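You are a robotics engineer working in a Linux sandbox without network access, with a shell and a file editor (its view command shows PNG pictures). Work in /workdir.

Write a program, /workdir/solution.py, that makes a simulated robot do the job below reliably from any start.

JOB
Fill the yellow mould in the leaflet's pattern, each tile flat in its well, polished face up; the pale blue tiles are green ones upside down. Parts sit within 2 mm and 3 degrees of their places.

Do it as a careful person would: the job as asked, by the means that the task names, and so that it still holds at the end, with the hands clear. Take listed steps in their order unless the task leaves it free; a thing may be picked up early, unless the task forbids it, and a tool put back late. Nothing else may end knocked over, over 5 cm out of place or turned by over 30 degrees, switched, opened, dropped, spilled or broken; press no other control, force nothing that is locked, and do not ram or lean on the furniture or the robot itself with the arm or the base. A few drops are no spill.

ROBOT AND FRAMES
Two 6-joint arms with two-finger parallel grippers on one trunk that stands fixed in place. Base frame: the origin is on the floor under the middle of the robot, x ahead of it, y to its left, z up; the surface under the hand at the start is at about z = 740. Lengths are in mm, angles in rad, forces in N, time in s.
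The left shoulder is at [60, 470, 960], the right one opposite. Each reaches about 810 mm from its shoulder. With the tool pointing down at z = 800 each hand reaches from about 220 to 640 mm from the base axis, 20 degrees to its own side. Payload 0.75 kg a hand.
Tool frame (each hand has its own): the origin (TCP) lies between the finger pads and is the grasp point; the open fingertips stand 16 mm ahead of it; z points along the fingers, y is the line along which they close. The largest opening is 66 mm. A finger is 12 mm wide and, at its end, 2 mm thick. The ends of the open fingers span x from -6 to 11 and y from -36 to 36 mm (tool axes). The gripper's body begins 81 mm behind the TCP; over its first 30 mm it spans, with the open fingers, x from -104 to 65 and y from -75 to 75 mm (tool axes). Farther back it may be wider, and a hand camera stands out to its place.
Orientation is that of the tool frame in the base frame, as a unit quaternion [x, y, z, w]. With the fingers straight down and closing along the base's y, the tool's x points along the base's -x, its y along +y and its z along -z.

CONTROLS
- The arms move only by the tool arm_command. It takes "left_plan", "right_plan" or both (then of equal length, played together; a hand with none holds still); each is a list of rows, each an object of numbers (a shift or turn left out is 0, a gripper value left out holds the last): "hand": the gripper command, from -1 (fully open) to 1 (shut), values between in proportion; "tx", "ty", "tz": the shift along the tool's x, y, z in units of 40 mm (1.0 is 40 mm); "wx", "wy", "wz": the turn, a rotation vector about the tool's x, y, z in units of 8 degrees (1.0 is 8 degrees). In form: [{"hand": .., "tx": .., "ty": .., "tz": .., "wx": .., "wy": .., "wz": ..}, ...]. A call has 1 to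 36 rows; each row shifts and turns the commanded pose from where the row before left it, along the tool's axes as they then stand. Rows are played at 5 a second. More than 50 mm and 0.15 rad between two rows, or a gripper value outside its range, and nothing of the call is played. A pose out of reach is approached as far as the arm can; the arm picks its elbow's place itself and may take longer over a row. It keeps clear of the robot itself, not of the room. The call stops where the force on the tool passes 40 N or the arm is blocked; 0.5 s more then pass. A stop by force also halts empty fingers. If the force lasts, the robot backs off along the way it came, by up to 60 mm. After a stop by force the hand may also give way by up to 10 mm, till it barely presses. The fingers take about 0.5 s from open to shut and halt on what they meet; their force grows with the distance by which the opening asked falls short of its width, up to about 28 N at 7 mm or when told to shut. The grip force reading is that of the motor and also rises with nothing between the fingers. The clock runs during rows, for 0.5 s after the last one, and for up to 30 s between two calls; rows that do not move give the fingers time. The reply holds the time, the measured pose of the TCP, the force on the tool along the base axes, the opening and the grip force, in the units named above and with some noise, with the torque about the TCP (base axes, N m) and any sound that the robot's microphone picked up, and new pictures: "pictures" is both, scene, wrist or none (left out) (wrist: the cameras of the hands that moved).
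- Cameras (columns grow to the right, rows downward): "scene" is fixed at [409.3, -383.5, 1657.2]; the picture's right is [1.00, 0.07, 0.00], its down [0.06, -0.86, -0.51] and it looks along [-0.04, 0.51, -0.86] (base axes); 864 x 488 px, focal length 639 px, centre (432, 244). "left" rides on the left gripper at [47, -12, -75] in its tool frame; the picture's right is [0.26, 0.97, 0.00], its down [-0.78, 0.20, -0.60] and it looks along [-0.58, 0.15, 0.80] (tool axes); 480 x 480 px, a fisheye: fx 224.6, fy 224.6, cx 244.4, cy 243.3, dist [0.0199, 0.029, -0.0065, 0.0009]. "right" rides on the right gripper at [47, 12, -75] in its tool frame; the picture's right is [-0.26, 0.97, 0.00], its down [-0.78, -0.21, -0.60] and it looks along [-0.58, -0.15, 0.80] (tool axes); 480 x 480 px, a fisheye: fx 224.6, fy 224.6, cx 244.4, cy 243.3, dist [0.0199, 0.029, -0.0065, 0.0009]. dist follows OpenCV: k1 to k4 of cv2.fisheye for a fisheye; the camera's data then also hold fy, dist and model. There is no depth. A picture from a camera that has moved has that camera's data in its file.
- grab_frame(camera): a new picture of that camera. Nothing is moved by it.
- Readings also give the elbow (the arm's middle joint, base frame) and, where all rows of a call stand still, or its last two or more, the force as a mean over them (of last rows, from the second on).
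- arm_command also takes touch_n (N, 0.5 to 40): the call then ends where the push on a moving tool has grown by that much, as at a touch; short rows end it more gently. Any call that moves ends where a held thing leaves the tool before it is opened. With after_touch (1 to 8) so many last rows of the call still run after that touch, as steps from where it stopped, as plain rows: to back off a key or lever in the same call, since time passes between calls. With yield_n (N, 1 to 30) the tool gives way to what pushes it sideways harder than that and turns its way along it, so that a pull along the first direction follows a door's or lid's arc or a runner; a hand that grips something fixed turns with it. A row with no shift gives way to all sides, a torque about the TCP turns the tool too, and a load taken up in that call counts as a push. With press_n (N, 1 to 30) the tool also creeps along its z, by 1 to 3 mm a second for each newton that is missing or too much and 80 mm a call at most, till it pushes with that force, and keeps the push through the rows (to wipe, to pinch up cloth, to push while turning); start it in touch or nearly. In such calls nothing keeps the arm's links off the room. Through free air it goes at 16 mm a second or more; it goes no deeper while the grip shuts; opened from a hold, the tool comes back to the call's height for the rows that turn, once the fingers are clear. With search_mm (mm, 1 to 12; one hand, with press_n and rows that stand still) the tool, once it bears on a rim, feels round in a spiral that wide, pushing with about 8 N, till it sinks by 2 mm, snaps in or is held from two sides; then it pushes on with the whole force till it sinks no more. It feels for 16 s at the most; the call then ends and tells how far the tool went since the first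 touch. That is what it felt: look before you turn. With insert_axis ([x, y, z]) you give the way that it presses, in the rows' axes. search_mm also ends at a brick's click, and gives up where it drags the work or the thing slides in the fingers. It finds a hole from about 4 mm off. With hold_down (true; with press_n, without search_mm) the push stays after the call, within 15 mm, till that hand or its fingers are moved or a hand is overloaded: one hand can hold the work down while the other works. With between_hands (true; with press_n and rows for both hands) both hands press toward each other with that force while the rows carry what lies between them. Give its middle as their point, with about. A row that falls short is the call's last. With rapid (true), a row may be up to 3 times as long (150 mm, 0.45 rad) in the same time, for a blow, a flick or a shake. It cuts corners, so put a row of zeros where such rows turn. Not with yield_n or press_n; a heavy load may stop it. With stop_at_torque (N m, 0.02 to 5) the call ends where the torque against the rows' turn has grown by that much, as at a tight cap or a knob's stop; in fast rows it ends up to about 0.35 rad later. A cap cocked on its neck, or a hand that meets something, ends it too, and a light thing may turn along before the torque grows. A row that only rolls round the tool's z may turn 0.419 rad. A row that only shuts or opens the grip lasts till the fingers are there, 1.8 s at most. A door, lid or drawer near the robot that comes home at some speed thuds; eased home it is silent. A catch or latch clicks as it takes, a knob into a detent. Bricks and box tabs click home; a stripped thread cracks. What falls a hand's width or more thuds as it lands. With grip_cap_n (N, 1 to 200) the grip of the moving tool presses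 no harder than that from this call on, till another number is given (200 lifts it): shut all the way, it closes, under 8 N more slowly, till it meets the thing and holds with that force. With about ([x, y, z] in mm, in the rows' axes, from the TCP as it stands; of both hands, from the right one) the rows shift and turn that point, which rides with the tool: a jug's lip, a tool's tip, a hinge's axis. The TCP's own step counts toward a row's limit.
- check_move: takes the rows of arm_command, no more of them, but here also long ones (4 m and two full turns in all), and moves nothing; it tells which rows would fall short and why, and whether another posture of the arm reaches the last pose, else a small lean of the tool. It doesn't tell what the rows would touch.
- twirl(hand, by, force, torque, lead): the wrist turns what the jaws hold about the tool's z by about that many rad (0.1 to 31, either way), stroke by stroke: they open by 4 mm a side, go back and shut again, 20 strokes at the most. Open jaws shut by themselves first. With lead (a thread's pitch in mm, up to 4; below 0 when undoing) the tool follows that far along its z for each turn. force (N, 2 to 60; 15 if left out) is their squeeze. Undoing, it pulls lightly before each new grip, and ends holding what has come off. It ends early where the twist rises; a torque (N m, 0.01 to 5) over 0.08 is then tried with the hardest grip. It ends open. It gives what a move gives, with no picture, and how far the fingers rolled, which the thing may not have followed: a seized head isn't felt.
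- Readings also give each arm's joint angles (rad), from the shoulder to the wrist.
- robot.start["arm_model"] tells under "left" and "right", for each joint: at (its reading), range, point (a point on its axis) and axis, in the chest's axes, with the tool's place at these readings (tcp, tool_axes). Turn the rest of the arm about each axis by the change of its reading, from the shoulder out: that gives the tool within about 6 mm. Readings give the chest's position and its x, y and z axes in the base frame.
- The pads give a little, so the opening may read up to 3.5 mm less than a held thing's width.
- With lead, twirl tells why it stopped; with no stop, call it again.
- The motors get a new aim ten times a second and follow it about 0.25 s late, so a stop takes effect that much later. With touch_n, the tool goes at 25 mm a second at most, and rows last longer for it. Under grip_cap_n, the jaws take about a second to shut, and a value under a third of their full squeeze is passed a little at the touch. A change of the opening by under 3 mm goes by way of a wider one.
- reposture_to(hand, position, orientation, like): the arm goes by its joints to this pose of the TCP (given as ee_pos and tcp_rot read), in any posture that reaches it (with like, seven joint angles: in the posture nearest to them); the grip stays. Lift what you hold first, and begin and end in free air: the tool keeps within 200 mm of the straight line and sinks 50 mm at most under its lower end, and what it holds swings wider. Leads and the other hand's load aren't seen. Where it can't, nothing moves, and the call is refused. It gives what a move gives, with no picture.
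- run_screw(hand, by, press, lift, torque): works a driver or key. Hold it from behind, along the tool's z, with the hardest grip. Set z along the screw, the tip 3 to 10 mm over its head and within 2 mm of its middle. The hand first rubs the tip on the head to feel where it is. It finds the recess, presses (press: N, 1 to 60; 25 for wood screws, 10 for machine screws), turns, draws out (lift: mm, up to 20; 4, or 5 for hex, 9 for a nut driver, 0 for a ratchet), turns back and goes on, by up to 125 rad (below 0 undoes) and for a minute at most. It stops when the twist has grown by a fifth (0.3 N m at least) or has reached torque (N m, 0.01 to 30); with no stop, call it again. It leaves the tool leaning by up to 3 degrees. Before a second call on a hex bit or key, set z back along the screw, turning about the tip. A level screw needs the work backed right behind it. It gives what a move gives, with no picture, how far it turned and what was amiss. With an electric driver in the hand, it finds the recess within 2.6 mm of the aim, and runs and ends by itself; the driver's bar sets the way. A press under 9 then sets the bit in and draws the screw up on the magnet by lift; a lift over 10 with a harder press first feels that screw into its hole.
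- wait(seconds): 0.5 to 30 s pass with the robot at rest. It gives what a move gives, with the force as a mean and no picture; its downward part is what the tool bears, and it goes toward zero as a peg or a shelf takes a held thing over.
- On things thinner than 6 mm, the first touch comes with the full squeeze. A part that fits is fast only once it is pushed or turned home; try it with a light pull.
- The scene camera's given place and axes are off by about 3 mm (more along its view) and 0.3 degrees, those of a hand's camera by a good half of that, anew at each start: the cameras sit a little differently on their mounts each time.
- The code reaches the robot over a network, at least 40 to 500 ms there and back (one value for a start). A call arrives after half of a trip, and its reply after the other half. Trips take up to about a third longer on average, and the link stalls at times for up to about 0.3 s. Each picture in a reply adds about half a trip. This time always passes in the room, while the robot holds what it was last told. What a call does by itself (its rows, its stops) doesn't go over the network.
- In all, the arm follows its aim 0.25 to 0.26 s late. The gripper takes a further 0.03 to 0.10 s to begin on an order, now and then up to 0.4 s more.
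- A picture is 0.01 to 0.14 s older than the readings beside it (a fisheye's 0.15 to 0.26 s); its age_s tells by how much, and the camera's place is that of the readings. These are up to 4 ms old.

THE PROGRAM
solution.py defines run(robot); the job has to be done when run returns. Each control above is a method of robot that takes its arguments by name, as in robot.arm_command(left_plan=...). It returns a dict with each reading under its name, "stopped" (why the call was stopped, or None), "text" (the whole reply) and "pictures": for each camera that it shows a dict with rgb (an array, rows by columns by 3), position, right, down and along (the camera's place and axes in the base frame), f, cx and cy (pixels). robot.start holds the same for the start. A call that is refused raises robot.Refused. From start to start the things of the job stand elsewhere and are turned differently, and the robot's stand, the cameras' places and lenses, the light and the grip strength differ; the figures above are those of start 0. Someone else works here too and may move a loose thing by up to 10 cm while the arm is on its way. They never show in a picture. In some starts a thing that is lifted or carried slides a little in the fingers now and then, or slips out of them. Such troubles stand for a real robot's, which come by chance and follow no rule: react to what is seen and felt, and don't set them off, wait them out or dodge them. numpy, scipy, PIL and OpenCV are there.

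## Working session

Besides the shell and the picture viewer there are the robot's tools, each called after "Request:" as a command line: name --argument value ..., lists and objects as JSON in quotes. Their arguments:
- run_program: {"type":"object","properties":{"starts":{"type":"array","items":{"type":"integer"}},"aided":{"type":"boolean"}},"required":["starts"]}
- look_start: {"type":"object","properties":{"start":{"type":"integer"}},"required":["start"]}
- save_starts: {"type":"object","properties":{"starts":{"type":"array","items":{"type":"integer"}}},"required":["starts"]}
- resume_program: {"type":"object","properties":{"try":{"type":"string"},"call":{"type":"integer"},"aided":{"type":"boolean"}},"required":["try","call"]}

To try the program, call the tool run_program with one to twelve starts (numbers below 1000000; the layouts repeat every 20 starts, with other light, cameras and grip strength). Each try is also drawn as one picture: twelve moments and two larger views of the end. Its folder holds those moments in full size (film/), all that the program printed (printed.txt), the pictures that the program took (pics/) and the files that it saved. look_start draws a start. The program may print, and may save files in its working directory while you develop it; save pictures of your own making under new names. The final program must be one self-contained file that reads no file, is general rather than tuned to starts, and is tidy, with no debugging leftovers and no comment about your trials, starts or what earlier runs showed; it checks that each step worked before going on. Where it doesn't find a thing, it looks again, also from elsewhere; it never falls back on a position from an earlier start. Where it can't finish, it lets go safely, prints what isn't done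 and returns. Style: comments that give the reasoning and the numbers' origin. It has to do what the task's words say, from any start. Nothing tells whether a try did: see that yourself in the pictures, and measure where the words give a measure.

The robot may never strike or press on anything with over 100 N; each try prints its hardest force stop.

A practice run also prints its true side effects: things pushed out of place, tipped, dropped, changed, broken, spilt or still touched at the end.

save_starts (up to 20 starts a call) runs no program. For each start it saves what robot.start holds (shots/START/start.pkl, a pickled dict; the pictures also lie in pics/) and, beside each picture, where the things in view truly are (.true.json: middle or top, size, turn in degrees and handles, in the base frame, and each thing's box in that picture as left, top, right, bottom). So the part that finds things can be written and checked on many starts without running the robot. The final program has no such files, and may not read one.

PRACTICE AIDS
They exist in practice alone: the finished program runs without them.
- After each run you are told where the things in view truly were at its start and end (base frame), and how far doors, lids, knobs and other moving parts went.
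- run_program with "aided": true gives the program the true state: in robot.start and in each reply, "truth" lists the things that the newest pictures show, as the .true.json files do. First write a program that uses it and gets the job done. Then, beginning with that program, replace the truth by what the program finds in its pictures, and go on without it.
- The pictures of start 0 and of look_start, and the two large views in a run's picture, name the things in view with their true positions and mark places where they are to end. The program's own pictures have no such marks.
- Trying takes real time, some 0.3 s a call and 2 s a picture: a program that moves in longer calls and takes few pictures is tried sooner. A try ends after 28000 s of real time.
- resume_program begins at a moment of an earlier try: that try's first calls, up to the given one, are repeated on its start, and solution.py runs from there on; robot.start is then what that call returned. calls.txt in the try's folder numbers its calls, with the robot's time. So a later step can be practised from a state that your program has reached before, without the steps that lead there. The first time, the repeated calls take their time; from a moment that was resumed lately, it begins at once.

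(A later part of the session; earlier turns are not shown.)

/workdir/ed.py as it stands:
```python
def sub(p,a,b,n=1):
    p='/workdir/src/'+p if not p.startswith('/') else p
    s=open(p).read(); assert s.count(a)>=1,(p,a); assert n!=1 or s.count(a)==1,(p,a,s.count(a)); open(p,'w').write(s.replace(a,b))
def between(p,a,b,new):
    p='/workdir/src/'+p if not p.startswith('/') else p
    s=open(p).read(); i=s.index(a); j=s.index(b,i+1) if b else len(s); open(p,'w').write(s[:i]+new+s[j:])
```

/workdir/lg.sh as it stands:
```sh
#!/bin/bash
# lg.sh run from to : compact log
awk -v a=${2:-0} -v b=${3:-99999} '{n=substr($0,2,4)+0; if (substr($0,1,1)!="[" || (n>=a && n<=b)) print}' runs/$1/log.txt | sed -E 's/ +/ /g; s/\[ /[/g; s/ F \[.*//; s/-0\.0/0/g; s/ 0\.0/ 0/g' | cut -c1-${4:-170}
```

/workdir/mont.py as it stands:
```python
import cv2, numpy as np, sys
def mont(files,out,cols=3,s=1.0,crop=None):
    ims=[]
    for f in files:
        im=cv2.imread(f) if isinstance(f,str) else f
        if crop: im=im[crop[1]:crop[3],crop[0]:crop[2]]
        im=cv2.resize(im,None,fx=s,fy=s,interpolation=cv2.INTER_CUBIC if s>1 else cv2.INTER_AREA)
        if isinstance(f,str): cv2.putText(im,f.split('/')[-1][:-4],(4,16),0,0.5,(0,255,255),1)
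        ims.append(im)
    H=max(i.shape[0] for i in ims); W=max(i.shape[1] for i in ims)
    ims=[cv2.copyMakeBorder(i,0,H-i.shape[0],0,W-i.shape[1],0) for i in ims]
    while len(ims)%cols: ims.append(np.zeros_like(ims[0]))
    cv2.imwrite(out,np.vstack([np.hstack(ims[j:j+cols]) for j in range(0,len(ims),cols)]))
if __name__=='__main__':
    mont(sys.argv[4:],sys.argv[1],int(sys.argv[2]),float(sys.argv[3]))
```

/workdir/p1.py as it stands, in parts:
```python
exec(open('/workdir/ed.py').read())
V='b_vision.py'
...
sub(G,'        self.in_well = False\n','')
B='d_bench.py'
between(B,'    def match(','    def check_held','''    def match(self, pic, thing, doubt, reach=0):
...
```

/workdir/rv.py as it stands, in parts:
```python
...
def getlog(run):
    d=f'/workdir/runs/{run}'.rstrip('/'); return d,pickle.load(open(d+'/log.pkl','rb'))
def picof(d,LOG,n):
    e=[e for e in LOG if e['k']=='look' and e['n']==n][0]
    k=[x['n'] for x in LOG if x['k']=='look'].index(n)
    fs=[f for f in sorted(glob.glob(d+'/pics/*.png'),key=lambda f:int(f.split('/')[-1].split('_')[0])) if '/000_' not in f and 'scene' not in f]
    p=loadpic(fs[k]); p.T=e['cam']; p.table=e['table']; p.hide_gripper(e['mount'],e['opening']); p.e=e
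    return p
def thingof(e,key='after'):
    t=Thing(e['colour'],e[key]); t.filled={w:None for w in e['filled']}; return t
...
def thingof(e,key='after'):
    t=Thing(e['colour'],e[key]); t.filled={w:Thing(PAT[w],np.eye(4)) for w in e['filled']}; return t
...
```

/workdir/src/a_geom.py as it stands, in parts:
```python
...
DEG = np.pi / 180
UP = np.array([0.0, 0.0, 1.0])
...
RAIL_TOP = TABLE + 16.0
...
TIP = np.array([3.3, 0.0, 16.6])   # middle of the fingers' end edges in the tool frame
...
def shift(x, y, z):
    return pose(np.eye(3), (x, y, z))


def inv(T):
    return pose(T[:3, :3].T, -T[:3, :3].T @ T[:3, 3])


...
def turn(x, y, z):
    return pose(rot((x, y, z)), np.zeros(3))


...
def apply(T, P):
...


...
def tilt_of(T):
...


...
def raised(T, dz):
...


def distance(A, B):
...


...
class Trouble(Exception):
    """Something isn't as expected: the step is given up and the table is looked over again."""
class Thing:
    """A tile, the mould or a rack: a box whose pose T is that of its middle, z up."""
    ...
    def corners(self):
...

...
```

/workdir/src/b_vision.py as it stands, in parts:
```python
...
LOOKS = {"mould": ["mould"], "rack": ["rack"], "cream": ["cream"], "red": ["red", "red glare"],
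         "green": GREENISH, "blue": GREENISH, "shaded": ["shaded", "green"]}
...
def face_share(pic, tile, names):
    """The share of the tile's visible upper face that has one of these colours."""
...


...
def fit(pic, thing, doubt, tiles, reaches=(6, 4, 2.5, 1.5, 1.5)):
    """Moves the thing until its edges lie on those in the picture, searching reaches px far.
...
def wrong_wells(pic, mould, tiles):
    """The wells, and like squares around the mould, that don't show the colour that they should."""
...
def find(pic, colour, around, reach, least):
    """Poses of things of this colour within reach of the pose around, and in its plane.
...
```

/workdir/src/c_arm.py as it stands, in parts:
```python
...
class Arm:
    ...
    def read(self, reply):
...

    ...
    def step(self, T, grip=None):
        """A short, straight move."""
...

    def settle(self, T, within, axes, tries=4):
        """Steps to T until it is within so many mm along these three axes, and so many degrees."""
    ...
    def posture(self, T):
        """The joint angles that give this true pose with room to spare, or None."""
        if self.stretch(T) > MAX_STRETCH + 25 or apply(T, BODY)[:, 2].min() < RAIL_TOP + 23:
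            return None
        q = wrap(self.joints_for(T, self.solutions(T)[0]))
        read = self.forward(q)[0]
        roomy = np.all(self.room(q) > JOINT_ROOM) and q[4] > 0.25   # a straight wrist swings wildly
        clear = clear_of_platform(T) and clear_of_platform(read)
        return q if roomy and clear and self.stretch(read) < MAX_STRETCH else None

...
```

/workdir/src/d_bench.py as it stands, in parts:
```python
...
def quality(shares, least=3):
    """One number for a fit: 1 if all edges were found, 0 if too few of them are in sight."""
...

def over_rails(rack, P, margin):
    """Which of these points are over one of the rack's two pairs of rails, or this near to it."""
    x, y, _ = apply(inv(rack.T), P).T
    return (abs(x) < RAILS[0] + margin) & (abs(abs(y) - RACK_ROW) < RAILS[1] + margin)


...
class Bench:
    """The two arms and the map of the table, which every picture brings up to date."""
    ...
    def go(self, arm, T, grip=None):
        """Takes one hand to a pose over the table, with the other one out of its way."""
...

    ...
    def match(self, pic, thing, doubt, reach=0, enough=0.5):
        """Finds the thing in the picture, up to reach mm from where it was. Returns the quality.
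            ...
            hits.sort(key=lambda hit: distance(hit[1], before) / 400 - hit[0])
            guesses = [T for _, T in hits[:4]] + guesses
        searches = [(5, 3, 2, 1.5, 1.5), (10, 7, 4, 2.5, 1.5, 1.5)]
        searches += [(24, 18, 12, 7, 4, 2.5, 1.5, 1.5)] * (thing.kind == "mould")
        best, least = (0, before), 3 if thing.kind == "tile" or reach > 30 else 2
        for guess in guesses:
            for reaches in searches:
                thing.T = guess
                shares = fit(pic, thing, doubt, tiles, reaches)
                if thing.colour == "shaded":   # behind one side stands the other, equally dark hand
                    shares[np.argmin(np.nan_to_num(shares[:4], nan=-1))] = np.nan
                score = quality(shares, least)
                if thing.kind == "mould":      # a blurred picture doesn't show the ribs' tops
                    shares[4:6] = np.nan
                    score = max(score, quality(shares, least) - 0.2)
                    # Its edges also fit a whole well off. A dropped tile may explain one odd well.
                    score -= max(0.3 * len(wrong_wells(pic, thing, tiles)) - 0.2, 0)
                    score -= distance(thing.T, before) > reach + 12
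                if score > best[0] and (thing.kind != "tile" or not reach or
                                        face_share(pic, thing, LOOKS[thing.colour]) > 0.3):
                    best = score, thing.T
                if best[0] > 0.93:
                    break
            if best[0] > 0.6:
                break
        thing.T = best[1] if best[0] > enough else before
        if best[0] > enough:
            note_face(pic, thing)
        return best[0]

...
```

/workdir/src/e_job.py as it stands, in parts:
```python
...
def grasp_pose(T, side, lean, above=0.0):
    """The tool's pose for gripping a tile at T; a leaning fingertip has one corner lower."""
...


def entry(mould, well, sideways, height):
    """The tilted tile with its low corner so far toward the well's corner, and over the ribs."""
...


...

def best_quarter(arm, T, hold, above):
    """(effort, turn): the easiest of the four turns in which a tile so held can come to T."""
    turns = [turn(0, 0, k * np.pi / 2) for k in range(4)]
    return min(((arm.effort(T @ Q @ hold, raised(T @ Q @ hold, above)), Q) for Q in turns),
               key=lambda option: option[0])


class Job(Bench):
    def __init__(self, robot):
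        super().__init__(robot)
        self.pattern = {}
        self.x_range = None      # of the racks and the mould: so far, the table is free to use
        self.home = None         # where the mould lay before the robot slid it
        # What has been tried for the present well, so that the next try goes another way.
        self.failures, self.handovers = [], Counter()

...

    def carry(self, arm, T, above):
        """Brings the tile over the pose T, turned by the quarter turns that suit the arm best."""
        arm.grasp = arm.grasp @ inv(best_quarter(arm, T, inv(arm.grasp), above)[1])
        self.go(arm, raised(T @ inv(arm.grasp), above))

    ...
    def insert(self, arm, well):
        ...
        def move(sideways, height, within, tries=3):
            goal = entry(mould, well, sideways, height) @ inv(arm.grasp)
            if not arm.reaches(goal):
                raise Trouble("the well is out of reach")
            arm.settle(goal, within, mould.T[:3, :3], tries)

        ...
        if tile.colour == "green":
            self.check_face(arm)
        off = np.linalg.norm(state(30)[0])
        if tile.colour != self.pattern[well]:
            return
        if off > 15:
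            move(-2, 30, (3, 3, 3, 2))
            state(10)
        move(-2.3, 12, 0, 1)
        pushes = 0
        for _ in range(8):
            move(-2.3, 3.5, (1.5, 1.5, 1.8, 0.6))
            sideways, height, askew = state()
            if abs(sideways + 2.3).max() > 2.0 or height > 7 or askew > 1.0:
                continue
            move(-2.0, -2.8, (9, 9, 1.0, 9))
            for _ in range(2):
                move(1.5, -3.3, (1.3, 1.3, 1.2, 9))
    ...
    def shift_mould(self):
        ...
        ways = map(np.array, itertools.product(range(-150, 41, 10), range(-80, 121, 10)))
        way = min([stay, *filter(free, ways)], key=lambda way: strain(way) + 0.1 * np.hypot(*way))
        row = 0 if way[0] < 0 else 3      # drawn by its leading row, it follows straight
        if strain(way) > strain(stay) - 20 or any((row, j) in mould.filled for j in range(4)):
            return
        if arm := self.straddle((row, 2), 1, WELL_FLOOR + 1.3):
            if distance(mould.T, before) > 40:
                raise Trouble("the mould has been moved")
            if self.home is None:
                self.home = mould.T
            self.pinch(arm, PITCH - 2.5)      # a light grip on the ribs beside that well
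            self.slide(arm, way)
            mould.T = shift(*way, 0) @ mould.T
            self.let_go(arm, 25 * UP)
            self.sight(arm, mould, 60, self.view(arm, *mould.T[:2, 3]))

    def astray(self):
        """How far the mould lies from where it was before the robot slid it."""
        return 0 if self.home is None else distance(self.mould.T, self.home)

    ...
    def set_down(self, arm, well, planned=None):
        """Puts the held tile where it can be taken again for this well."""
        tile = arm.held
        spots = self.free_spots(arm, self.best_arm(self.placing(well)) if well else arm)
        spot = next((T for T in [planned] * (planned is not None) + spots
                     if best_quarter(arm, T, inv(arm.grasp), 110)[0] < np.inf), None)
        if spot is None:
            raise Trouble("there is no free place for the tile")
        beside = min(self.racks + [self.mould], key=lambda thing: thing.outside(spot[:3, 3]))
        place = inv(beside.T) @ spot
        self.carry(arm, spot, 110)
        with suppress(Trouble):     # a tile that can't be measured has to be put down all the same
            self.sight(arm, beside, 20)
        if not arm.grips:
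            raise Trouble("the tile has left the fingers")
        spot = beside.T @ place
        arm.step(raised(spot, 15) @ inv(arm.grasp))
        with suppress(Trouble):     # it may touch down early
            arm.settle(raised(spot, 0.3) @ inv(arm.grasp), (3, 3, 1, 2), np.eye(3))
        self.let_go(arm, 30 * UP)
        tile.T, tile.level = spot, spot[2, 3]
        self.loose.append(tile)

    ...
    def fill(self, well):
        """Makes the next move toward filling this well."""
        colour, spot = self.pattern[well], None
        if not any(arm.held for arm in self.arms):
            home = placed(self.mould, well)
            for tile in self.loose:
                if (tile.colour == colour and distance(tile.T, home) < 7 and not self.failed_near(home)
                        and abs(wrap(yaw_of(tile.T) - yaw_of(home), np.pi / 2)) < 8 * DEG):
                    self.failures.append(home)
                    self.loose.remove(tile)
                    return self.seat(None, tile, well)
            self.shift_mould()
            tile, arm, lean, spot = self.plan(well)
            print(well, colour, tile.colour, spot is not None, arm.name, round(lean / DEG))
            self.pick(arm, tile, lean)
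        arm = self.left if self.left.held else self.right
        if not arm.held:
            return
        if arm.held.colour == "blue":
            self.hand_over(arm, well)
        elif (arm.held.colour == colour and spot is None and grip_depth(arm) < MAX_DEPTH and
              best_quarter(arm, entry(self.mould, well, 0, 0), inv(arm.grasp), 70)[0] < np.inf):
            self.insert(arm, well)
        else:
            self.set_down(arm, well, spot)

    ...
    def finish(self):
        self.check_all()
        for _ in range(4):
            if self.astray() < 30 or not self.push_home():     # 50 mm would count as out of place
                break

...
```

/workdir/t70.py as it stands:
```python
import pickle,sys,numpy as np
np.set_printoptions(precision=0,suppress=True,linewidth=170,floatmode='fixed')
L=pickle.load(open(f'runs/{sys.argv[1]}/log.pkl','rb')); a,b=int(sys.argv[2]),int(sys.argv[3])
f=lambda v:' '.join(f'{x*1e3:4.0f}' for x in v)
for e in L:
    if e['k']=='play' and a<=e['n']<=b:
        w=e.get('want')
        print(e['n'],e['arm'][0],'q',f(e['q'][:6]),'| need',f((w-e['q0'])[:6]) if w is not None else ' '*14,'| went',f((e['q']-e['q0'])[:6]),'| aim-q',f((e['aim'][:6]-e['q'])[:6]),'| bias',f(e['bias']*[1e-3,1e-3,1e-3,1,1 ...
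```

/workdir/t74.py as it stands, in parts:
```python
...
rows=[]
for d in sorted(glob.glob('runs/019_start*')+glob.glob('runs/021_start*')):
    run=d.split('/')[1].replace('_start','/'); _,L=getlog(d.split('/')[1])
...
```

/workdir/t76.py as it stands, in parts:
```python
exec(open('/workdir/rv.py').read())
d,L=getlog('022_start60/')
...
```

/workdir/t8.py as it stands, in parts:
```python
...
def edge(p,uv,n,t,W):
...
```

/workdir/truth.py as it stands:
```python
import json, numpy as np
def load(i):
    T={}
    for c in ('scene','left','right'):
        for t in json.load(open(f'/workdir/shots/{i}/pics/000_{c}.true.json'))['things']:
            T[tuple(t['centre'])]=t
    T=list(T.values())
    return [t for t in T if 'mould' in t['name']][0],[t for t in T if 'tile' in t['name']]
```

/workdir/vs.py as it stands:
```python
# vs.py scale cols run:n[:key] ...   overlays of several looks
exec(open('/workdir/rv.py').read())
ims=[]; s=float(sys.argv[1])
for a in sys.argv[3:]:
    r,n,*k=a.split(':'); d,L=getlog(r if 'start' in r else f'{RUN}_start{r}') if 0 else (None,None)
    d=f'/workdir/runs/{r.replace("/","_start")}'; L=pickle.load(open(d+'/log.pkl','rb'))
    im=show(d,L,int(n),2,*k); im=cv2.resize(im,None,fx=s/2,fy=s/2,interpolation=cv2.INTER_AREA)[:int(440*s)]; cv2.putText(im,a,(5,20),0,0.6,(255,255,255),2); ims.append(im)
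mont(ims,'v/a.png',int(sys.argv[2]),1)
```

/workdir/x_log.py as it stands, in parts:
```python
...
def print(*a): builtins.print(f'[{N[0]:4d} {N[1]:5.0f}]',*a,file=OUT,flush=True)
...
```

```bash
cd /workdir && ./lg.sh 022_start62 412 426 150; echo ...; ./lg.sh 022_start64 11 23 150; echo ...; ./lg.sh 022_start64 424 437 150; echo ...; ./lg.sh 022_start58 155 161 150; python3 t70.py 022_start58 157 161 | cut -c1-100; python3 vs.py 1 3 022/62:423 022/64:22 022/64:435 2>&1 | tail -3
```

```text
[412 721] step [-0.1 -0.9 -0.9] miss [-0.9 0.5 -0.5] [0.0 -0.2 -0.1]
[413 721] match blue 0 1.00 [0 0 0.4] [0.1 0 0]
[414 722] gripped 46.8 depth 5.8
[415 724] step [0.0 0 25.0] miss [2.5 2.2 0.6] [0 0 -0.1]
[415 724] hand_over
[417 730] match blue held 0 0.66 [-0.2 -0.3 0.8] [1.5 0.7 -0.3]
[419 736] step [0.7 -55.5 3.3] miss [-0.2 -0.5 -2.5] [0.3 -0.2 -0.4]
[420 736] match shaded 40 0.82 [0.4 5.1 3.4] [2.0 -0.3 -2.3]
[420 736] grip
[421 738] step [0.9 -49.6 5.5] miss [0.7 -0.2 -2.5] [0.1 -0.3 -0.1]
[422 740] step [-0.7 0.2 2.5] miss [0.9 -0.1 -0.9] [0.1 0 0]
[423 740] match shaded 0 0.54 [1.2 -0.2 -0.2] [0.0 -0.5 -0.3]
[424 741] trouble: the grip missed the tile
[424 741] recover
[426 744] step [1.3 30.0 1.0] miss [4.6 2.0 0.7] [0.2 0.2 0.5]
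...
[13 26] match rack 60 0.92 [-10.2 2.0 1.5] [1.0 2.6 -1.5]
[13 26] scan [('r', 1.99, 381, 358), ('r', 1.6, 543, 332), ('g', 1.98, 317, 457), ('g', 1.82, 460, 345), ('b', 1.94, 302, 370), ('c', 1.99, 395, 444),
[13 26] loose 16 [('c', 330, -116, 760.0), ('r', 381, 358, 760.0), ('c', 395, 444, 760.0), ('g', 317, 457, 760.0), ('g', 335, -205, 760.0), ('b', 249,
[13 26] (3, 0) cream cream False left -20
[13 26] pick
[15 41] match cream 30 0.68 [-1.1 1.0 -3.1] [0 0.9 -1.7]
[15 41] grip
[16 42] step [2.7 2.3 -36.7] miss [4.3 1.1 3.7] [-0.1 -0.4 0.6]
[17 43] step [-4.3 -1.1 -3.7] miss [1.7 0.4 0.4] [-0.1 0 -0.2]
[18 43] match cream 0 0.57 [-0.1 -1.5 -0.2] [0.1 0.2 -0.1]
[19 45] gripped 46.8 depth 5.1
[20 46] step [0.0 0 25.0] miss [-0.5 1.0 -2.3] [0.2 0.1 0.2]
[20 46] insert
[22 50] match cream held 0 0.37 [0.0 0 0] [0.0 0 0]
[22 50] match cream held 0 0.36 [0.0 0 0] [0.0 0 0]
[22 50] match cream held 20 00 [0.0 0 0] [0.0 0 0]
[22 50] trouble: the tile in the fingers isn't seen
[22 50] recover
[23 52] step [-13.0 3.9 26.7] miss [-3.3 -1.1 -2.8] [0.0 0.1 0.1]
...
[424 759] gripped 47.1 depth 4.6
[425 760] step [0.0 0 25.0] miss [-0.3 -0.7 -0.2] [-0.2 0.1 -0.3]
[425 760] hand_over
[427 767] match blue held 0 0.74 [-0.1 -0.4 0] [0.3 0.5 0.8]
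[429 773] step [1.3 -55.4 3.3] miss [-3.5 -1.2 1.0] [0.1 0 -0.4]
[430 773] match shaded 40 0.86 [0.2 -7.5 0.6] [0.7 -1.1 -1.1]
[430 773] grip
[431 775] step [4.8 -61.3 0.2] miss [-1.2 -1.1 -0.8] [0.1 0 -0.2]
[432 776] step [1.2 1.1 0.8] miss [2.1 1.4 -0.4] [0.1 0.1 0.2]
[433 778] step [-2.1 -1.4 0.4] miss [-0.1 -1.2 0.5] [-0.2 -0.1 0.2]
[434 779] step [0.1 1.2 -0.5] miss [0.6 0.2 -0.6] [0.1 0 0.1]
[435 779] match shaded 0 0.51 [-0.9 -0.6 -0.4] [-0.2 -0.1 1.0]
[436 780] trouble: the grip missed the tile
[436 780] recover
...
[155 296] match mould 30 0.96 [13.4 -7.5 -1.6] [-1.6 1.0 -1.8]
[155 296] state [10.1 -1.6] h 71.6 [1.7 -0.5 2.2] depth 4.9
[156 301] step [10.9 -3.8 -58.9] miss [3.3 -1.3 -1.8] [0.0 -0.1 0]
[157 302] step [-3.3 1.3 -6.7] miss [-1.3 1.6 -0.2] [0 0 0]
[158 303] step [1.3 -1.6 0.2] miss [-1.7 -1.4 -5.5] [-0.3 0.2 -0.1]
[159 304] step [1.7 1.4 5.5] miss [-0.6 1.0 -0.2] [0.0 -0.1 -0.1]
[160 304] match green held 0 0.88 [-0.1 -0.8 -0.2] [2.4 -0.6 -0.2]
[160 304] match mould 0 0.93 [1.1 0.6 0] [-0.2 0.3 0]
[160 304] state [-0.8 -2.7] h 3.9 [2.8 -0.2 -0.3] depth 4.4
[160 304] trouble: the well is out of reach
[160 304] recover
157 r q 1035 1141  625  -51 1216 2873 | need    6    6   11    2  -15    6 | went    9   10    2    
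158 r q 1033 1138  649  -49 1203 2873 | need   -3   -4    9    2   -4   -3 | went   -2   -3   24    
159 r q 1033 1136  635  -49 1208 2873 | need   -1   -1  -15   -0    9   -3 | went    0   -2  -14    
161 l q -155 -236 2402   45  969 -229 | need                | went    4   -6    7    1   -3    1 | a
```

View /workdir/v/a.png

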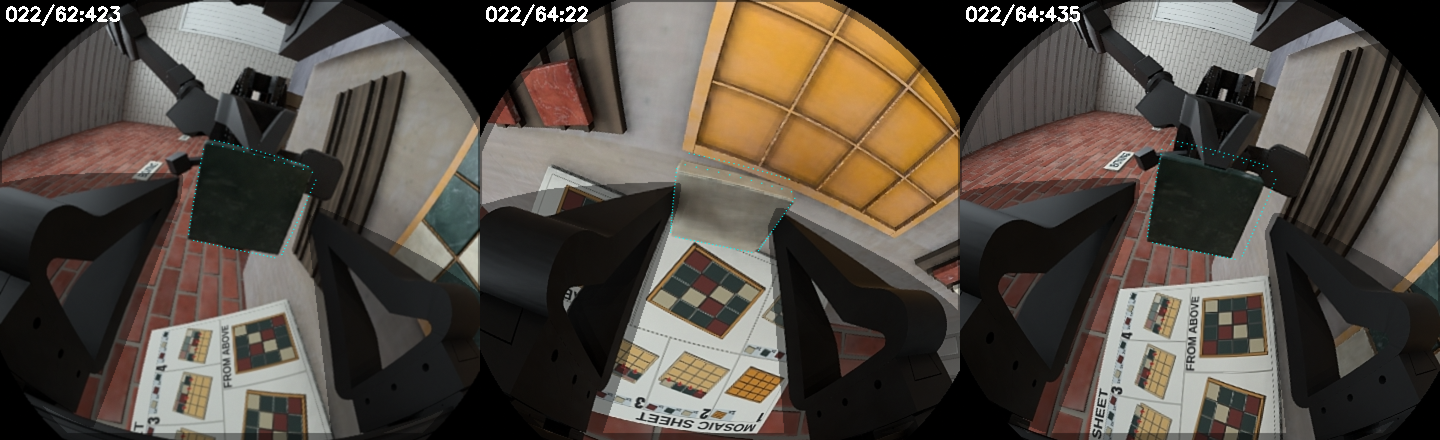

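```bash
cd /workdir && cat > t77.py <<'EOF'
# hand-over sights: all candidate fits per picture, with the converged pose as reference
exec(open('/workdir/rv.py').read())
out=[]
for d in sorted(glob.glob('runs/019_start*')+glob.glob('runs/021_start*')+glob.glob('runs/022_start*')):
    run=d.split('/')[1].replace('_start','/'); dd,L=getlog(d.split('/')[1])
    ms=[e for e in L if e['k']=='match' and e['colour']=='shaded']
    for i,e in enumerate(ms):
        if e['reach']!=40: continue
        grp=[e]+list(itertools.takewhile(lambda x:x['reach']!=40 and x['n']<e['n']+14,ms[i+1:]))
        ref=grp[-1]['after']
        p=picof(dd,L,e['n']); p.T=e['cam']; t=thingof(e,'before'); before=t.T
        hits=[hit for depth in range(-24,37,12) for hit in find(p,'shaded',before@shift(0,0,depth),40,0.4)[:4]]
        hits.sort(key=lambda hit: distance(hit[1],before)/400-hit[0])
        c=[]
        for k,g in enumerate([T for _,T in hits[:4]]+[before]):
            for reaches in [(5,3,2,1.5,1.5),(10,7,4,2.5,1.5,1.5)]:
                t.T=g; s=fit(p,t,e['doubt'],e['loose'],reaches)
                c.append((k,s[:4].copy(),apply(inv(ref),t.T[:3,3]),face_share(p,t,LOOKS['shaded'])))
        out.append((run,e['n'],e['score'],apply(inv(ref),e['after'][:3,3]),[round(x['score'],2) for x in grp[1:]],c))
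pickle.dump(out,open('/tmp/ho.pkl','wb')); print(len(out))
EOF
OMP_NUM_THREADS=1 timeout 570 python3 t77.py
cat > t78.py <<'EOF'
exec(open('/workdir/dev.py').read())
out=pickle.load(open('/tmp/ho.pkl','rb')); np.set_printoptions(precision=1)
def sc(s,w):
    s=s.copy(); k=np.argmin(np.nan_to_num(s,nan=-1)); worst=np.nan_to_num(s[k]); s[k]=np.nan
    return quality(s,3)+w*worst
for run,n,score,err,later,c in out:
    r=[max(((sc(s,w),k,s,e) for k,s,e,f in c if f>0.3),key=lambda x:x[0],default=None) for w in (0,0.3)]
    if any(x is None for x in r): print(run,n,'none'); continue
    if np.linalg.norm(err)>3.5 or any(np.linalg.norm(x[3])>3.5 for x in r):
        print(run,n,f'{score:.2f}',err,[float(x) for x in later],'|',*[f'{x[0]:.2f} k{x[1]} {x[2]} {x[3]} |' for x in r])
EOF
OMP_NUM_THREADS=1 python3 t78.py
```

```text
90
019/25 109 0.84 [1.3 0.7 4.6] [0.63, 0.87, 0.84] | 0.84 k0 [1.  0.9 0.9 1. ] [1.3 0.7 4.6] | 1.10 k0 [1.  0.9 0.9 1. ] [1.3 0.7 4.6] |
019/29 54 0.83 [-2.6 -6.3 -0.3] [0.79, 0.83] | 0.83 k0 [0.9 1.  0.9 1. ] [-2.6 -6.3 -0.3] | 1.10 k0 [0.9 1.  0.9 1. ] [-2.6 -6.3 -0.3] |
019/29 100 0.79 [1.6 1.  4.1] [0.78, 0.79, 0.83] | 0.84 k1 [1.  0.8 0.9 1. ] [ 0.9 -0.8 -0.5] | 1.07 k1 [1.  0.8 0.9 1. ] [ 0.9 -0.8 -0.5] |
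019/51 69 0.75 [-2.7 -0.5  1.2] [0.76, 0.84, 0.87] | 0.80 k2 [0.7 0.9 1.  1. ] [ 4.6 -2.9 12.4] | 1.02 k2 [0.7 0.9 1.  1. ] [ 4.6 -2.9 12.4] |
019/51 109 0.87 [-2.   0.7  0.1] [0.83, 0.78] | 0.90 k2 [0.4 1.  1.  1. ] [ 2.  -1.2  8.2] | 1.13 k0 [0.9 1.  1.  1. ] [-2.   0.7  0.1] |
019/51 175 0.87 [-2.   0.6  0.3] [0.83, 0.9, 0.82] | 0.90 k2 [1.  0.8 1.  1. ] [ 1.8 -1.3  7.9] | 1.14 k0 [1.  0.9 1.  1. ] [-2.   0.6  0.3] |
021/61 91 0.78 [-1.8  0.1 -1.1] [0.83, 0.81, 0.82] | 0.84 k1 [1.  0.7 0.9 1. ] [-1.   1.5  3.1] | 1.06 k1 [1.  0.7 0.9 1. ] [-1.   1.5  3.1] |
021/66 84 0.83 [ 2.7 -3.2 -2.4] [0.76, 0.76, 0.73] | 0.87 k2 [1.  0.8 1.  1. ] [ 0.4 -0.9  4. ] | 1.12 k2 [1.  0.8 1.  1. ] [ 0.4 -0.9  4. ] |
021/71 159 0.86 [-3.   1.1 -0.5] [0.87, 0.81] | 0.90 k1 [0.9 1.  1.  1. ] [-1.5  0.2  3.9] | 1.17 k1 [0.9 1.  1.  1. ] [-1.5  0.2  3.9] |
022/53 176 0.63 [ 6.3 -0.2  9.3] [0.46, 0.9, 0.86] | 0.71 k1 [0.8 0.8 0.7 1. ] [ 1.   0.  -1.1] | 0.93 k1 [0.8 0.8 0.7 1. ] [ 1.   0.  -1.1] |
022/53 269 0.73 [5.2 0.3 9.5] [0.42, 0.73, 0.72] | 0.75 k1 [0.9 0.8 0.8 1. ] [ 0.1  0.3 -0.6] | 0.99 k1 [0.9 0.8 0.8 1. ] [ 0.1  0.3 -0.6] |
022/56 246 0.76 [-0.6 -1.1  2.8] [0.74, 0.81] | 0.76 k1 [0.9 0.6 1.  0.8] [-1.5 -0.7 -0.3] | 0.99 k2 [0.8 0.8 1.  0.8] [ 1.6 -0.8  5.4] |
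022/58 268 0.64 [1.8 0.1 3.3] [0.76, 0.7] | 0.64 k0 [0.8 1.  0.7 0.7] [1.8 0.1 3.3] | 0.85 k0 [0.8 1.  0.7 0.7] [1.8 0.1 3.3] |
022/58 404 0.64 [-0.3  1.4  1.8] [0.82, 0.82] | 0.67 k1 [0.7 0.9 0.8 0.6] [-0.6  1.2  4.9] | 0.85 k1 [0.7 0.9 0.8 0.6] [-0.6  1.2  4.9] |
022/60 82 0.67 [ 4.6 -0.6  8.3] [0.65, 0.83, 0.82] | 0.76 k2 [0.8 1.  0.8 1. ] [-0.4 -0.2 -0.7] | 1.00 k2 [0.8 1.  0.8 1. ] [-0.4 -0.2 -0.7] |
022/62 72 0.77 [-1.8  3.1 -0.3] [0.83, 0.86, 0.86] | 0.77 k0 [1.  0.7 1.  0.8] [-1.8  3.1 -0.3] | 1.02 k2 [1.  0.8 1.  0.8] [-1.7  1.3 -2.6] |
022/62 327 0.70 [0.1 4.3 7.6] [0.83, 0.86, 0.83, 0.82] | 0.83 k1 [1.  0.9 1.  0.8] [-0.7  1.1 -0.5] | 1.06 k1 [1.  0.9 1.  0.8] [-0.7  1.1 -0.5] |
022/64 342 0.84 [-0.2  4.3  3.9] [0.9, 0.86] | 0.84 k0 [1.  0.9 0.9 1. ] [-0.2  4.3  3.9] | 1.11 k0 [1.  0.9 0.9 1. ] [-0.2  4.3  3.9] |
022/64 430 0.86 [-0.4 -0.9  0.6] [0.51] | 0.86 k0 [1.  0.3 1.  1. ] [-0.4 -0.9  0.6] | 1.13 k1 [0.9 1.  1.  1. ] [-1.3 -6.1 -9.8] |
022/66 501 0.80 [ 2.5 -3.1 -3.5] [0.9, 0.87, 0.87] | 0.80 k0 [1.  0.9 1.  0.8] [ 2.5 -3.1 -3.5] | 1.06 k0 [1.  0.9 1.  0.9] [ 2.5 -3.1 -3.5] |
```

```bash
cd /workdir && cp -r src src_022 && cat > /tmp/edit7.py <<'EOF'
exec(open('/workdir/ed.py').read())
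between('d_bench.py','''                shares = fit(pic, thing, doubt, tiles, reaches)
''','''                if score > best[0] and''','''                score = rating(pic, thing, fit(pic, thing, doubt, tiles, reaches), least, tiles)
                score -= thing.kind == "mould" and distance(thing.T, before) > reach + 12
''')
sub('d_bench.py','''            if best[0] > 0.6:
''','''            if best[0] > (0.85 if thing.colour == "shaded" else 0.6):   # its depth is in doubt
''')
sub('d_bench.py','''def over_rails(''','''def rating(pic, thing, shares, least, tiles):
    """The quality of a fit, allowing for what pictures of this kind of thing show badly."""
    score = quality(shares, least)
    if thing.colour == "shaded":   # behind one side stands the other, equally dark hand
        worst = np.argmin(np.nan_to_num(shares[:4], nan=-1))
        faint, shares[worst] = np.nan_to_num(shares[worst]), np.nan
        return 0.77 * quality(shares, least) + 0.23 * faint
    if thing.kind == "mould":      # a blurred picture doesn't show the ribs' tops
        shares[4:6] = np.nan
        score = max(score, quality(shares, least) - 0.2)
        # Its edges also fit a whole well off. A dropped tile may explain one odd well.
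        return score - max(0.3 * len(wrong_wells(pic, thing, tiles)) - 0.2, 0)
    return score


def over_rails(''')
sub('c_arm.py','< RAIL_TOP + 23:','< RAIL_TOP + 20:')
sub('e_job.py','''def best_quarter(arm, T, hold, above):
    """(effort, turn): the easiest of the four turns in which a tile so held can come to T."""
    turns = [turn(0, 0, k * np.pi / 2) for k in range(4)]
''','''def holding(arm, righted=0.0):
    """The tool's pose in the frame of the place where it is to put its tile.

    If the hand is righted by a share of its lean, the tile stands there on one edge.
    """
    tool = inv(arm.grasp)
    tilt = righted * np.cross(UP, tool[:3, 2])
    return shift(0, 0, 24 * np.linalg.norm(tilt)) @ turn(*tilt) @ tool


def best_quarter(arm, T, above, righted=0.0):
    """(effort, turn): the easiest of the four turns in which the held tile can come to T."""
    hold, turns = holding(arm, righted), [turn(0, 0, k * np.pi / 2) for k in range(4)]
''')
sub('e_job.py','''    def carry(self, arm, T, above):''','''    def carry(self, arm, T, above, righted=0.0):''')
sub('e_job.py','''inv(best_quarter(arm, T, inv(arm.grasp), above)[1])
        self.go(arm, raised(T @ inv(arm.grasp), above))''','''inv(best_quarter(arm, T, above, righted)[1])
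        self.go(arm, raised(T @ holding(arm, righted), above))''')
sub('e_job.py','goal = entry(mould, well, sideways, height) @ inv(arm.grasp)','goal = entry(mould, well, sideways, height) @ holding(arm)')
between('e_job.py','''        spot = next((T for T in [planned]''','''        beside = min(''','''        spots = [planned] * (planned is not None) + spots
        for righted, spot in itertools.product((0, 0.25, 0.5), spots):
            if best_quarter(arm, spot, 110, righted)[0] < np.inf:
                break
        else:
            raise Trouble("there is no free place for the tile")
''')
sub('e_job.py','self.carry(arm, spot, 110)','self.carry(arm, spot, 110, righted)')
sub('e_job.py','arm.step(raised(spot, 15) @ inv(arm.grasp))','arm.step(raised(spot, 15) @ holding(arm, righted))')
sub('e_job.py','arm.settle(raised(spot, 0.3) @ inv(arm.grasp),','arm.settle(raised(spot, 0.3) @ holding(arm, righted),')
sub('e_job.py','entry(self.mould, well, 0, 0), inv(arm.grasp), 70)[0]','entry(self.mould, well, 0, 0), 70)[0]')
# home: where the mould lay when the robot first touched it
sub('e_job.py','''        self.home = None         # where the mould lay before the robot slid it
''','''        self.home = None         # where the mould lay when the robot first touched it
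''')
sub('e_job.py','''            if self.home is None:
                self.home = mould.T
''','''            self.note_home()
''')
sub('e_job.py','''        move(-2.3, 12, 0, 1)
''','''        self.note_home()      # each tile pushes the mould along by a millimetre or two
        move(-2.3, 12, 0, 1)
''')
sub('e_job.py','''    def astray(self):
        """How far the mould lies from where it was before the robot slid it."""
''','''    def note_home(self):
        if self.home is None:
            self.home = self.mould.T

    def astray(self):
''')
sub('e_job.py','self.astray() < 30 or','self.astray() < 33 or')
EOF
python3 /tmp/edit7.py; grep -n "inv(arm.grasp)" src/*.py; cat > t79.py <<'EOF'
exec(open('/workdir/rv.py').read())
np.set_printoptions(precision=1)
class B: loose=[]
rows=[]
for d in sorted(glob.glob('runs/021_start*')+glob.glob('runs/022_start*')):
    run=d.split('/')[1].replace('_start','/'); dd,L=getlog(d.split('/')[1])
    for e in L:
        if e['k']=='match' and e['colour']=='shaded' and e['reach']==0:
            p=picof(dd,L,e['n']); p.T=e['cam']; t=thingof(e,'before')
            s=Bench.match(B,p,t,e['doubt'],0); s2=None
            if s<=0.5: s2=Bench.match(B,p,t,e['doubt'],10)
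            rows.append(s)
            if s<0.62: print(run,e['n'],f"{e['score']:.2f} -> {s:.2f}",s2 and round(s2,2),apply(inv(e['before']),t.T[:3,3]),flush=True)
print(len(rows),np.percentile(rows,[5,25,50,75])*100)
# righted hold
class A: pass
for lean in (35,-45):
    A.grasp=inv(grasp_pose(np.eye(4),1,lean*DEG))
    for r in (0,.25,.5):
        H=holding(A,r); T=H@A.grasp; print(lean,r,round(np.degrees(np.arccos(-H[2,2]))),round(tilt_of(T)/DEG),Thing('red',T).corners()[:,2].min().round(1),apply(H,TIP)[2].round(1))
EOF
OMP_NUM_THREADS=1 timeout 570 python3 t79.py
```

```text
src/e_job.py:41:    return 4 - apply(inv(arm.grasp), TIP + [(-TIP_HALF, 0, 0), (TIP_HALF, 0, 0)])[:, 2].min()
src/e_job.py:49:    tool = inv(arm.grasp)
022/53 180 0.46 -> 0.38 0.92 [ -5.3   0.7 -10.6]
022/53 272 0.42 -> 0.33 0.73 [ -5.    0.5 -10. ]
022/60 85 0.65 -> 0.61 None [-2.   0.8 -7.6]
022/62 423 0.54 -> 0.44 0.61 [-0.4 -3.9 -5.1]
022/64 435 0.51 -> 0.42 0.81 [-0.7 -7.  -9.7]
85 [62.3 76.7 82.7 84.7]
35 0 35 0 -4.0 0.9
35 0.25 27 8 -3.9 4.4
35 0.5 19 16 -3.7 7.8
-45 0 45 0 -4.0 1.3
-45 0.25 35 10 -3.9 5.5
-45 0.5 25 20 -3.6 9.7
```

```bash
cd /workdir && ls && wc -l src/*.py && cat build.py && cat x_log.py e9.py 2>/dev/null | head -150; ls src
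```

```text
base.py
build.py
dev.py
e1.py
e2.py
e3.py
e4.py
e5.py
e6.py
e7.py
e8.py
e9.py
ed.py
ends.py
kin0.py
lg.sh
mont.py
o1.txt
o2.txt
p1.py
pics
pl.py
racks.pkl
runs
rv.py
shots
sm.py
solution.py
sq.py
src
src_012
src_014
src_016
src_017
src_018
src_019
src_022
start0
t1.py
t10.py
t11.py
t12.py
t13.py
t14.py
t15.py
t16.py
t17.py
t18.py
t19.py
t2.py
t20.py
t21.py
t22.py
t23.py
t24.py
t25.py
t26.py
t27.py
t28.py
t29.py
t3.py
t30.py
t31.py
t32.py
t33.py
t34.py
t35.py
t36.py
t37.py
t38.py
t39.py
t4.py
t40.py
t41.py
t42.py
t43.py
t44.py
t45.py
t46.py
t47.py
t48.py
t49.py
t5.py
t50.py
t51.py
t52.py
t53.py
t54.py
t55.py
t56.py
t57.py
t58.py
t59.py
t6.py
t60.py
t61.py
t62.py
t63.py
t64.py
t65.py
t66.py
t67.py
t68.py
t69.py
t7.py
t70.py
t71.py
t72.py
t73.py
t74.py
t75.py
t76.py
t77.py
t78.py
t79.py
t8.py
t9.py
tr.sh
truth.py
v
vis0.py
vs.py
x_log.py
  137 src/a_geom.py
  412 src/b_vision.py
  274 src/c_arm.py
  287 src/d_bench.py
  630 src/e_job.py
 1740 total
import sys,glob
parts=sorted(glob.glob('src/[a-y]_*.py'))+sys.argv[1:]
open('solution.py','w').write(''.join(open(p).read() for p in parts))


# ---- development log
import pickle, time, traceback, builtins
np.set_printoptions(precision=1, suppress=True, linewidth=170, floatmode='fixed')
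LOG=[]; OUT=open('log.txt','w'); N=[0,0.0]
def print(*a): builtins.print(f'[{N[0]:4d} {N[1]:5.0f}]',*a,file=OUT,flush=True)
def fmt(d): return f"{d[:3]} {d[3:]/DEG}"
class Proxy:
    def __init__(s,r): s._r=r; s.start=r.start; s.Refused=r.Refused
    def __getattr__(s,k):
        def f(**kw):
            r=getattr(s._r,k)(**kw); N[0]+=1; N[1]=r.get('t',N[1])
            if r.get('stopped'): print('STOPPED',r['stopped'])
            return r
        return f
def patch(cls,name):
    def deco(g):
        old=getattr(cls,name); setattr(cls,name,lambda *a,**k:g(old,*a,**k))
    return deco
@patch(Arm,'look')
def _(old,arm):
    pic=old(arm); pic.n=N[0]; pic.arm=arm.name
    LOG.append(dict(k='look',n=N[0],arm=arm.name,q=arm.q,reading=arm.reading,cam=pic.T,mount=arm.mount,opening=arm.opening,table=arm.table,grasp=arm.grasp if arm.held else None)); return pic
@patch(Arm,'play')
def _(old,arm,aims,*a,**k):
    q,aim=arm.q,arm.aim
    try: return old(arm,aims,*a,**k)
    finally: LOG.append(dict(k='play',n=N[0],arm=arm.name,q0=q,aim0=aim,q=arm.q,aim=arm.aim,steps=len(aims),bias=arm.bias.copy(),force=arm.reply[arm.name+'_ft_force'],opening=arm.opening,grip=arm.reply[arm.name+'_grasp_force']))
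@patch(Arm,'step')
def _(old,arm,T,*a):
    p=arm.pose; want=arm.joints_for(T,arm.q); old(arm,T,*a); LOG[-1].update(want=want,goal=T,pose=arm.pose,pose0=p)
    print('      step',(T[:3,3]-p[:3,3]),'miss',fmt(difference(arm.pose,T)),'F',np.array(arm.reply[arm.name+'_ft_force']))
@patch(Bench,'match')
def _(old,self,pic,thing,doubt,reach=0,**k):
    b=thing.T; r=old(self,pic,thing,doubt,reach,**k)
    LOG.append(dict(k='match',n=getattr(pic,'n',0),cam=pic.T,table=pic.table,colour=thing.colour,before=b,after=thing.T,doubt=doubt,reach=reach,score=r,filled=list(thing.filled),
        held=any(a.held is thing for a in self.arms),loose=[t.T for t in self.loose if t is not thing]))
    if not getattr(self,'quiet',0): print('    match',thing.colour,'held' if LOG[-1]['held'] else '',reach,f'{r:.2f}',fmt(difference(thing.T,b)))
    return r
@patch(Bench,'scan')
def _(old,self,*a):
    self.quiet=1; r=old(self,*a); self.quiet=0; print('  scan',[(t.colour[0],round(float(s),2),int(t.T[0,3]),int(t.T[1,3])) for s,t in r]); return r
@patch(Bench,'sight')
def _(old,self,arm,thing,*a):
    r=old(self,arm,thing,*a)
    if arm.held and thing is self.mould and getattr(self,'cur',None):
        T=inv(placed(thing,self.cur))@arm.held.T; c=apply(T,LOW_CORNER)
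        print('   state',c[:2]*LOW-24,f'h {c[2]+WELL_FLOOR+4-RIB_TOP:.1f}',rotvec((T@inv(TILT))[:3,:3])/DEG,f'depth {grip_depth(arm):.1f}')
    return r
for _n in ('pick','insert','set_down','hand_over','let_go','survey','recover','grip','straddle','check_all','withdraw','slide'):
    def _f(old,self,*a,_n=_n,**k):
        print(' ',_n)
        if _n=='insert': self.cur=a[1]
        if _n=='set_down': self.cur=None
        r=old(self,*a,**k)
        if _n=='survey': print('  loose',len(self.loose),[(t.colour[0],int(t.T[0,3]),int(t.T[1,3]),t.level) for t in self.loose])
        if _n=='grip': print('  gripped',a[0].opening,f'depth {grip_depth(a[0]):.1f}')
        return r
    patch(Job,_n)(_f)
@patch(Bench,'check_held')
def _(old,self,arm,pic):
    b=arm.pose@arm.grasp; t=arm.held
    LOG.append(dict(k='match',n=pic.n,cam=pic.T,table=pic.table,colour=t.colour,before=b,after=b,doubt=doubts(.1,.1,.1,.1),reach=0,score=0,filled=[],held=True,loose=[])); e=LOG[-1]
    old(self,arm,pic); e['after']=t.T
@patch(Job,'stands_out')
def _(old,self,arm,well):
    r=old(self,arm,well); print('  misfit',r.astype(int),SIDES[0]); tile=self.mould.filled[well]; LOG.append(dict(k='misfit',n=N[0],well=well,off=r,colour=tile.colour,T=tile.T,mould=self.mould.T)); return r
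SIDES=['']
_sip=sides_in_place
def sides_in_place(*a):
    s=_sip(*a); SIDES[0]=''.join('.' if np.isnan(x) else str(int(x)) for x in s); return s
@patch(Arm,'restart')
def _(old,arm):
    if arm.aim is not None: print('  restart',arm.short_of(arm.aim[:6]-arm.droop(arm.q))*[1,1,1,1e3,1e3,1e3])
    old(arm)
@patch(Job,'shift_mould')
def _(old,self):
    T=self.mould.T; old(self)
    if distance(T,self.mould.T)>1: print('  drawn',fmt(difference(self.mould.T,T)))
@patch(Job,'push_home')
def _(old,self):
    T=self.mould.T; a=self.astray(); r=old(self)
    print('  pushed',r,fmt(difference(self.mould.T,T)),'astray',round(a),'->',round(self.astray())); return r
class Enough(Exception): pass
_run=run
def run(robot):
    try: _run(Proxy(robot))
    except Enough: pass
    except Exception: print(traceback.format_exc()); builtins.print('CRASH',traceback.format_exc()[-300:])
    finally: pickle.dump(LOG,open('log.pkl','wb'))


@patch(Job,'recover')
def _(old,self,*a,**k):
    self.rec=getattr(self,'rec',0)+1
    if self.rec>30: raise Enough
    return old(self,*a,**k)
a_geom.py
b_vision.py
c_arm.py
d_bench.py
e_job.py
```

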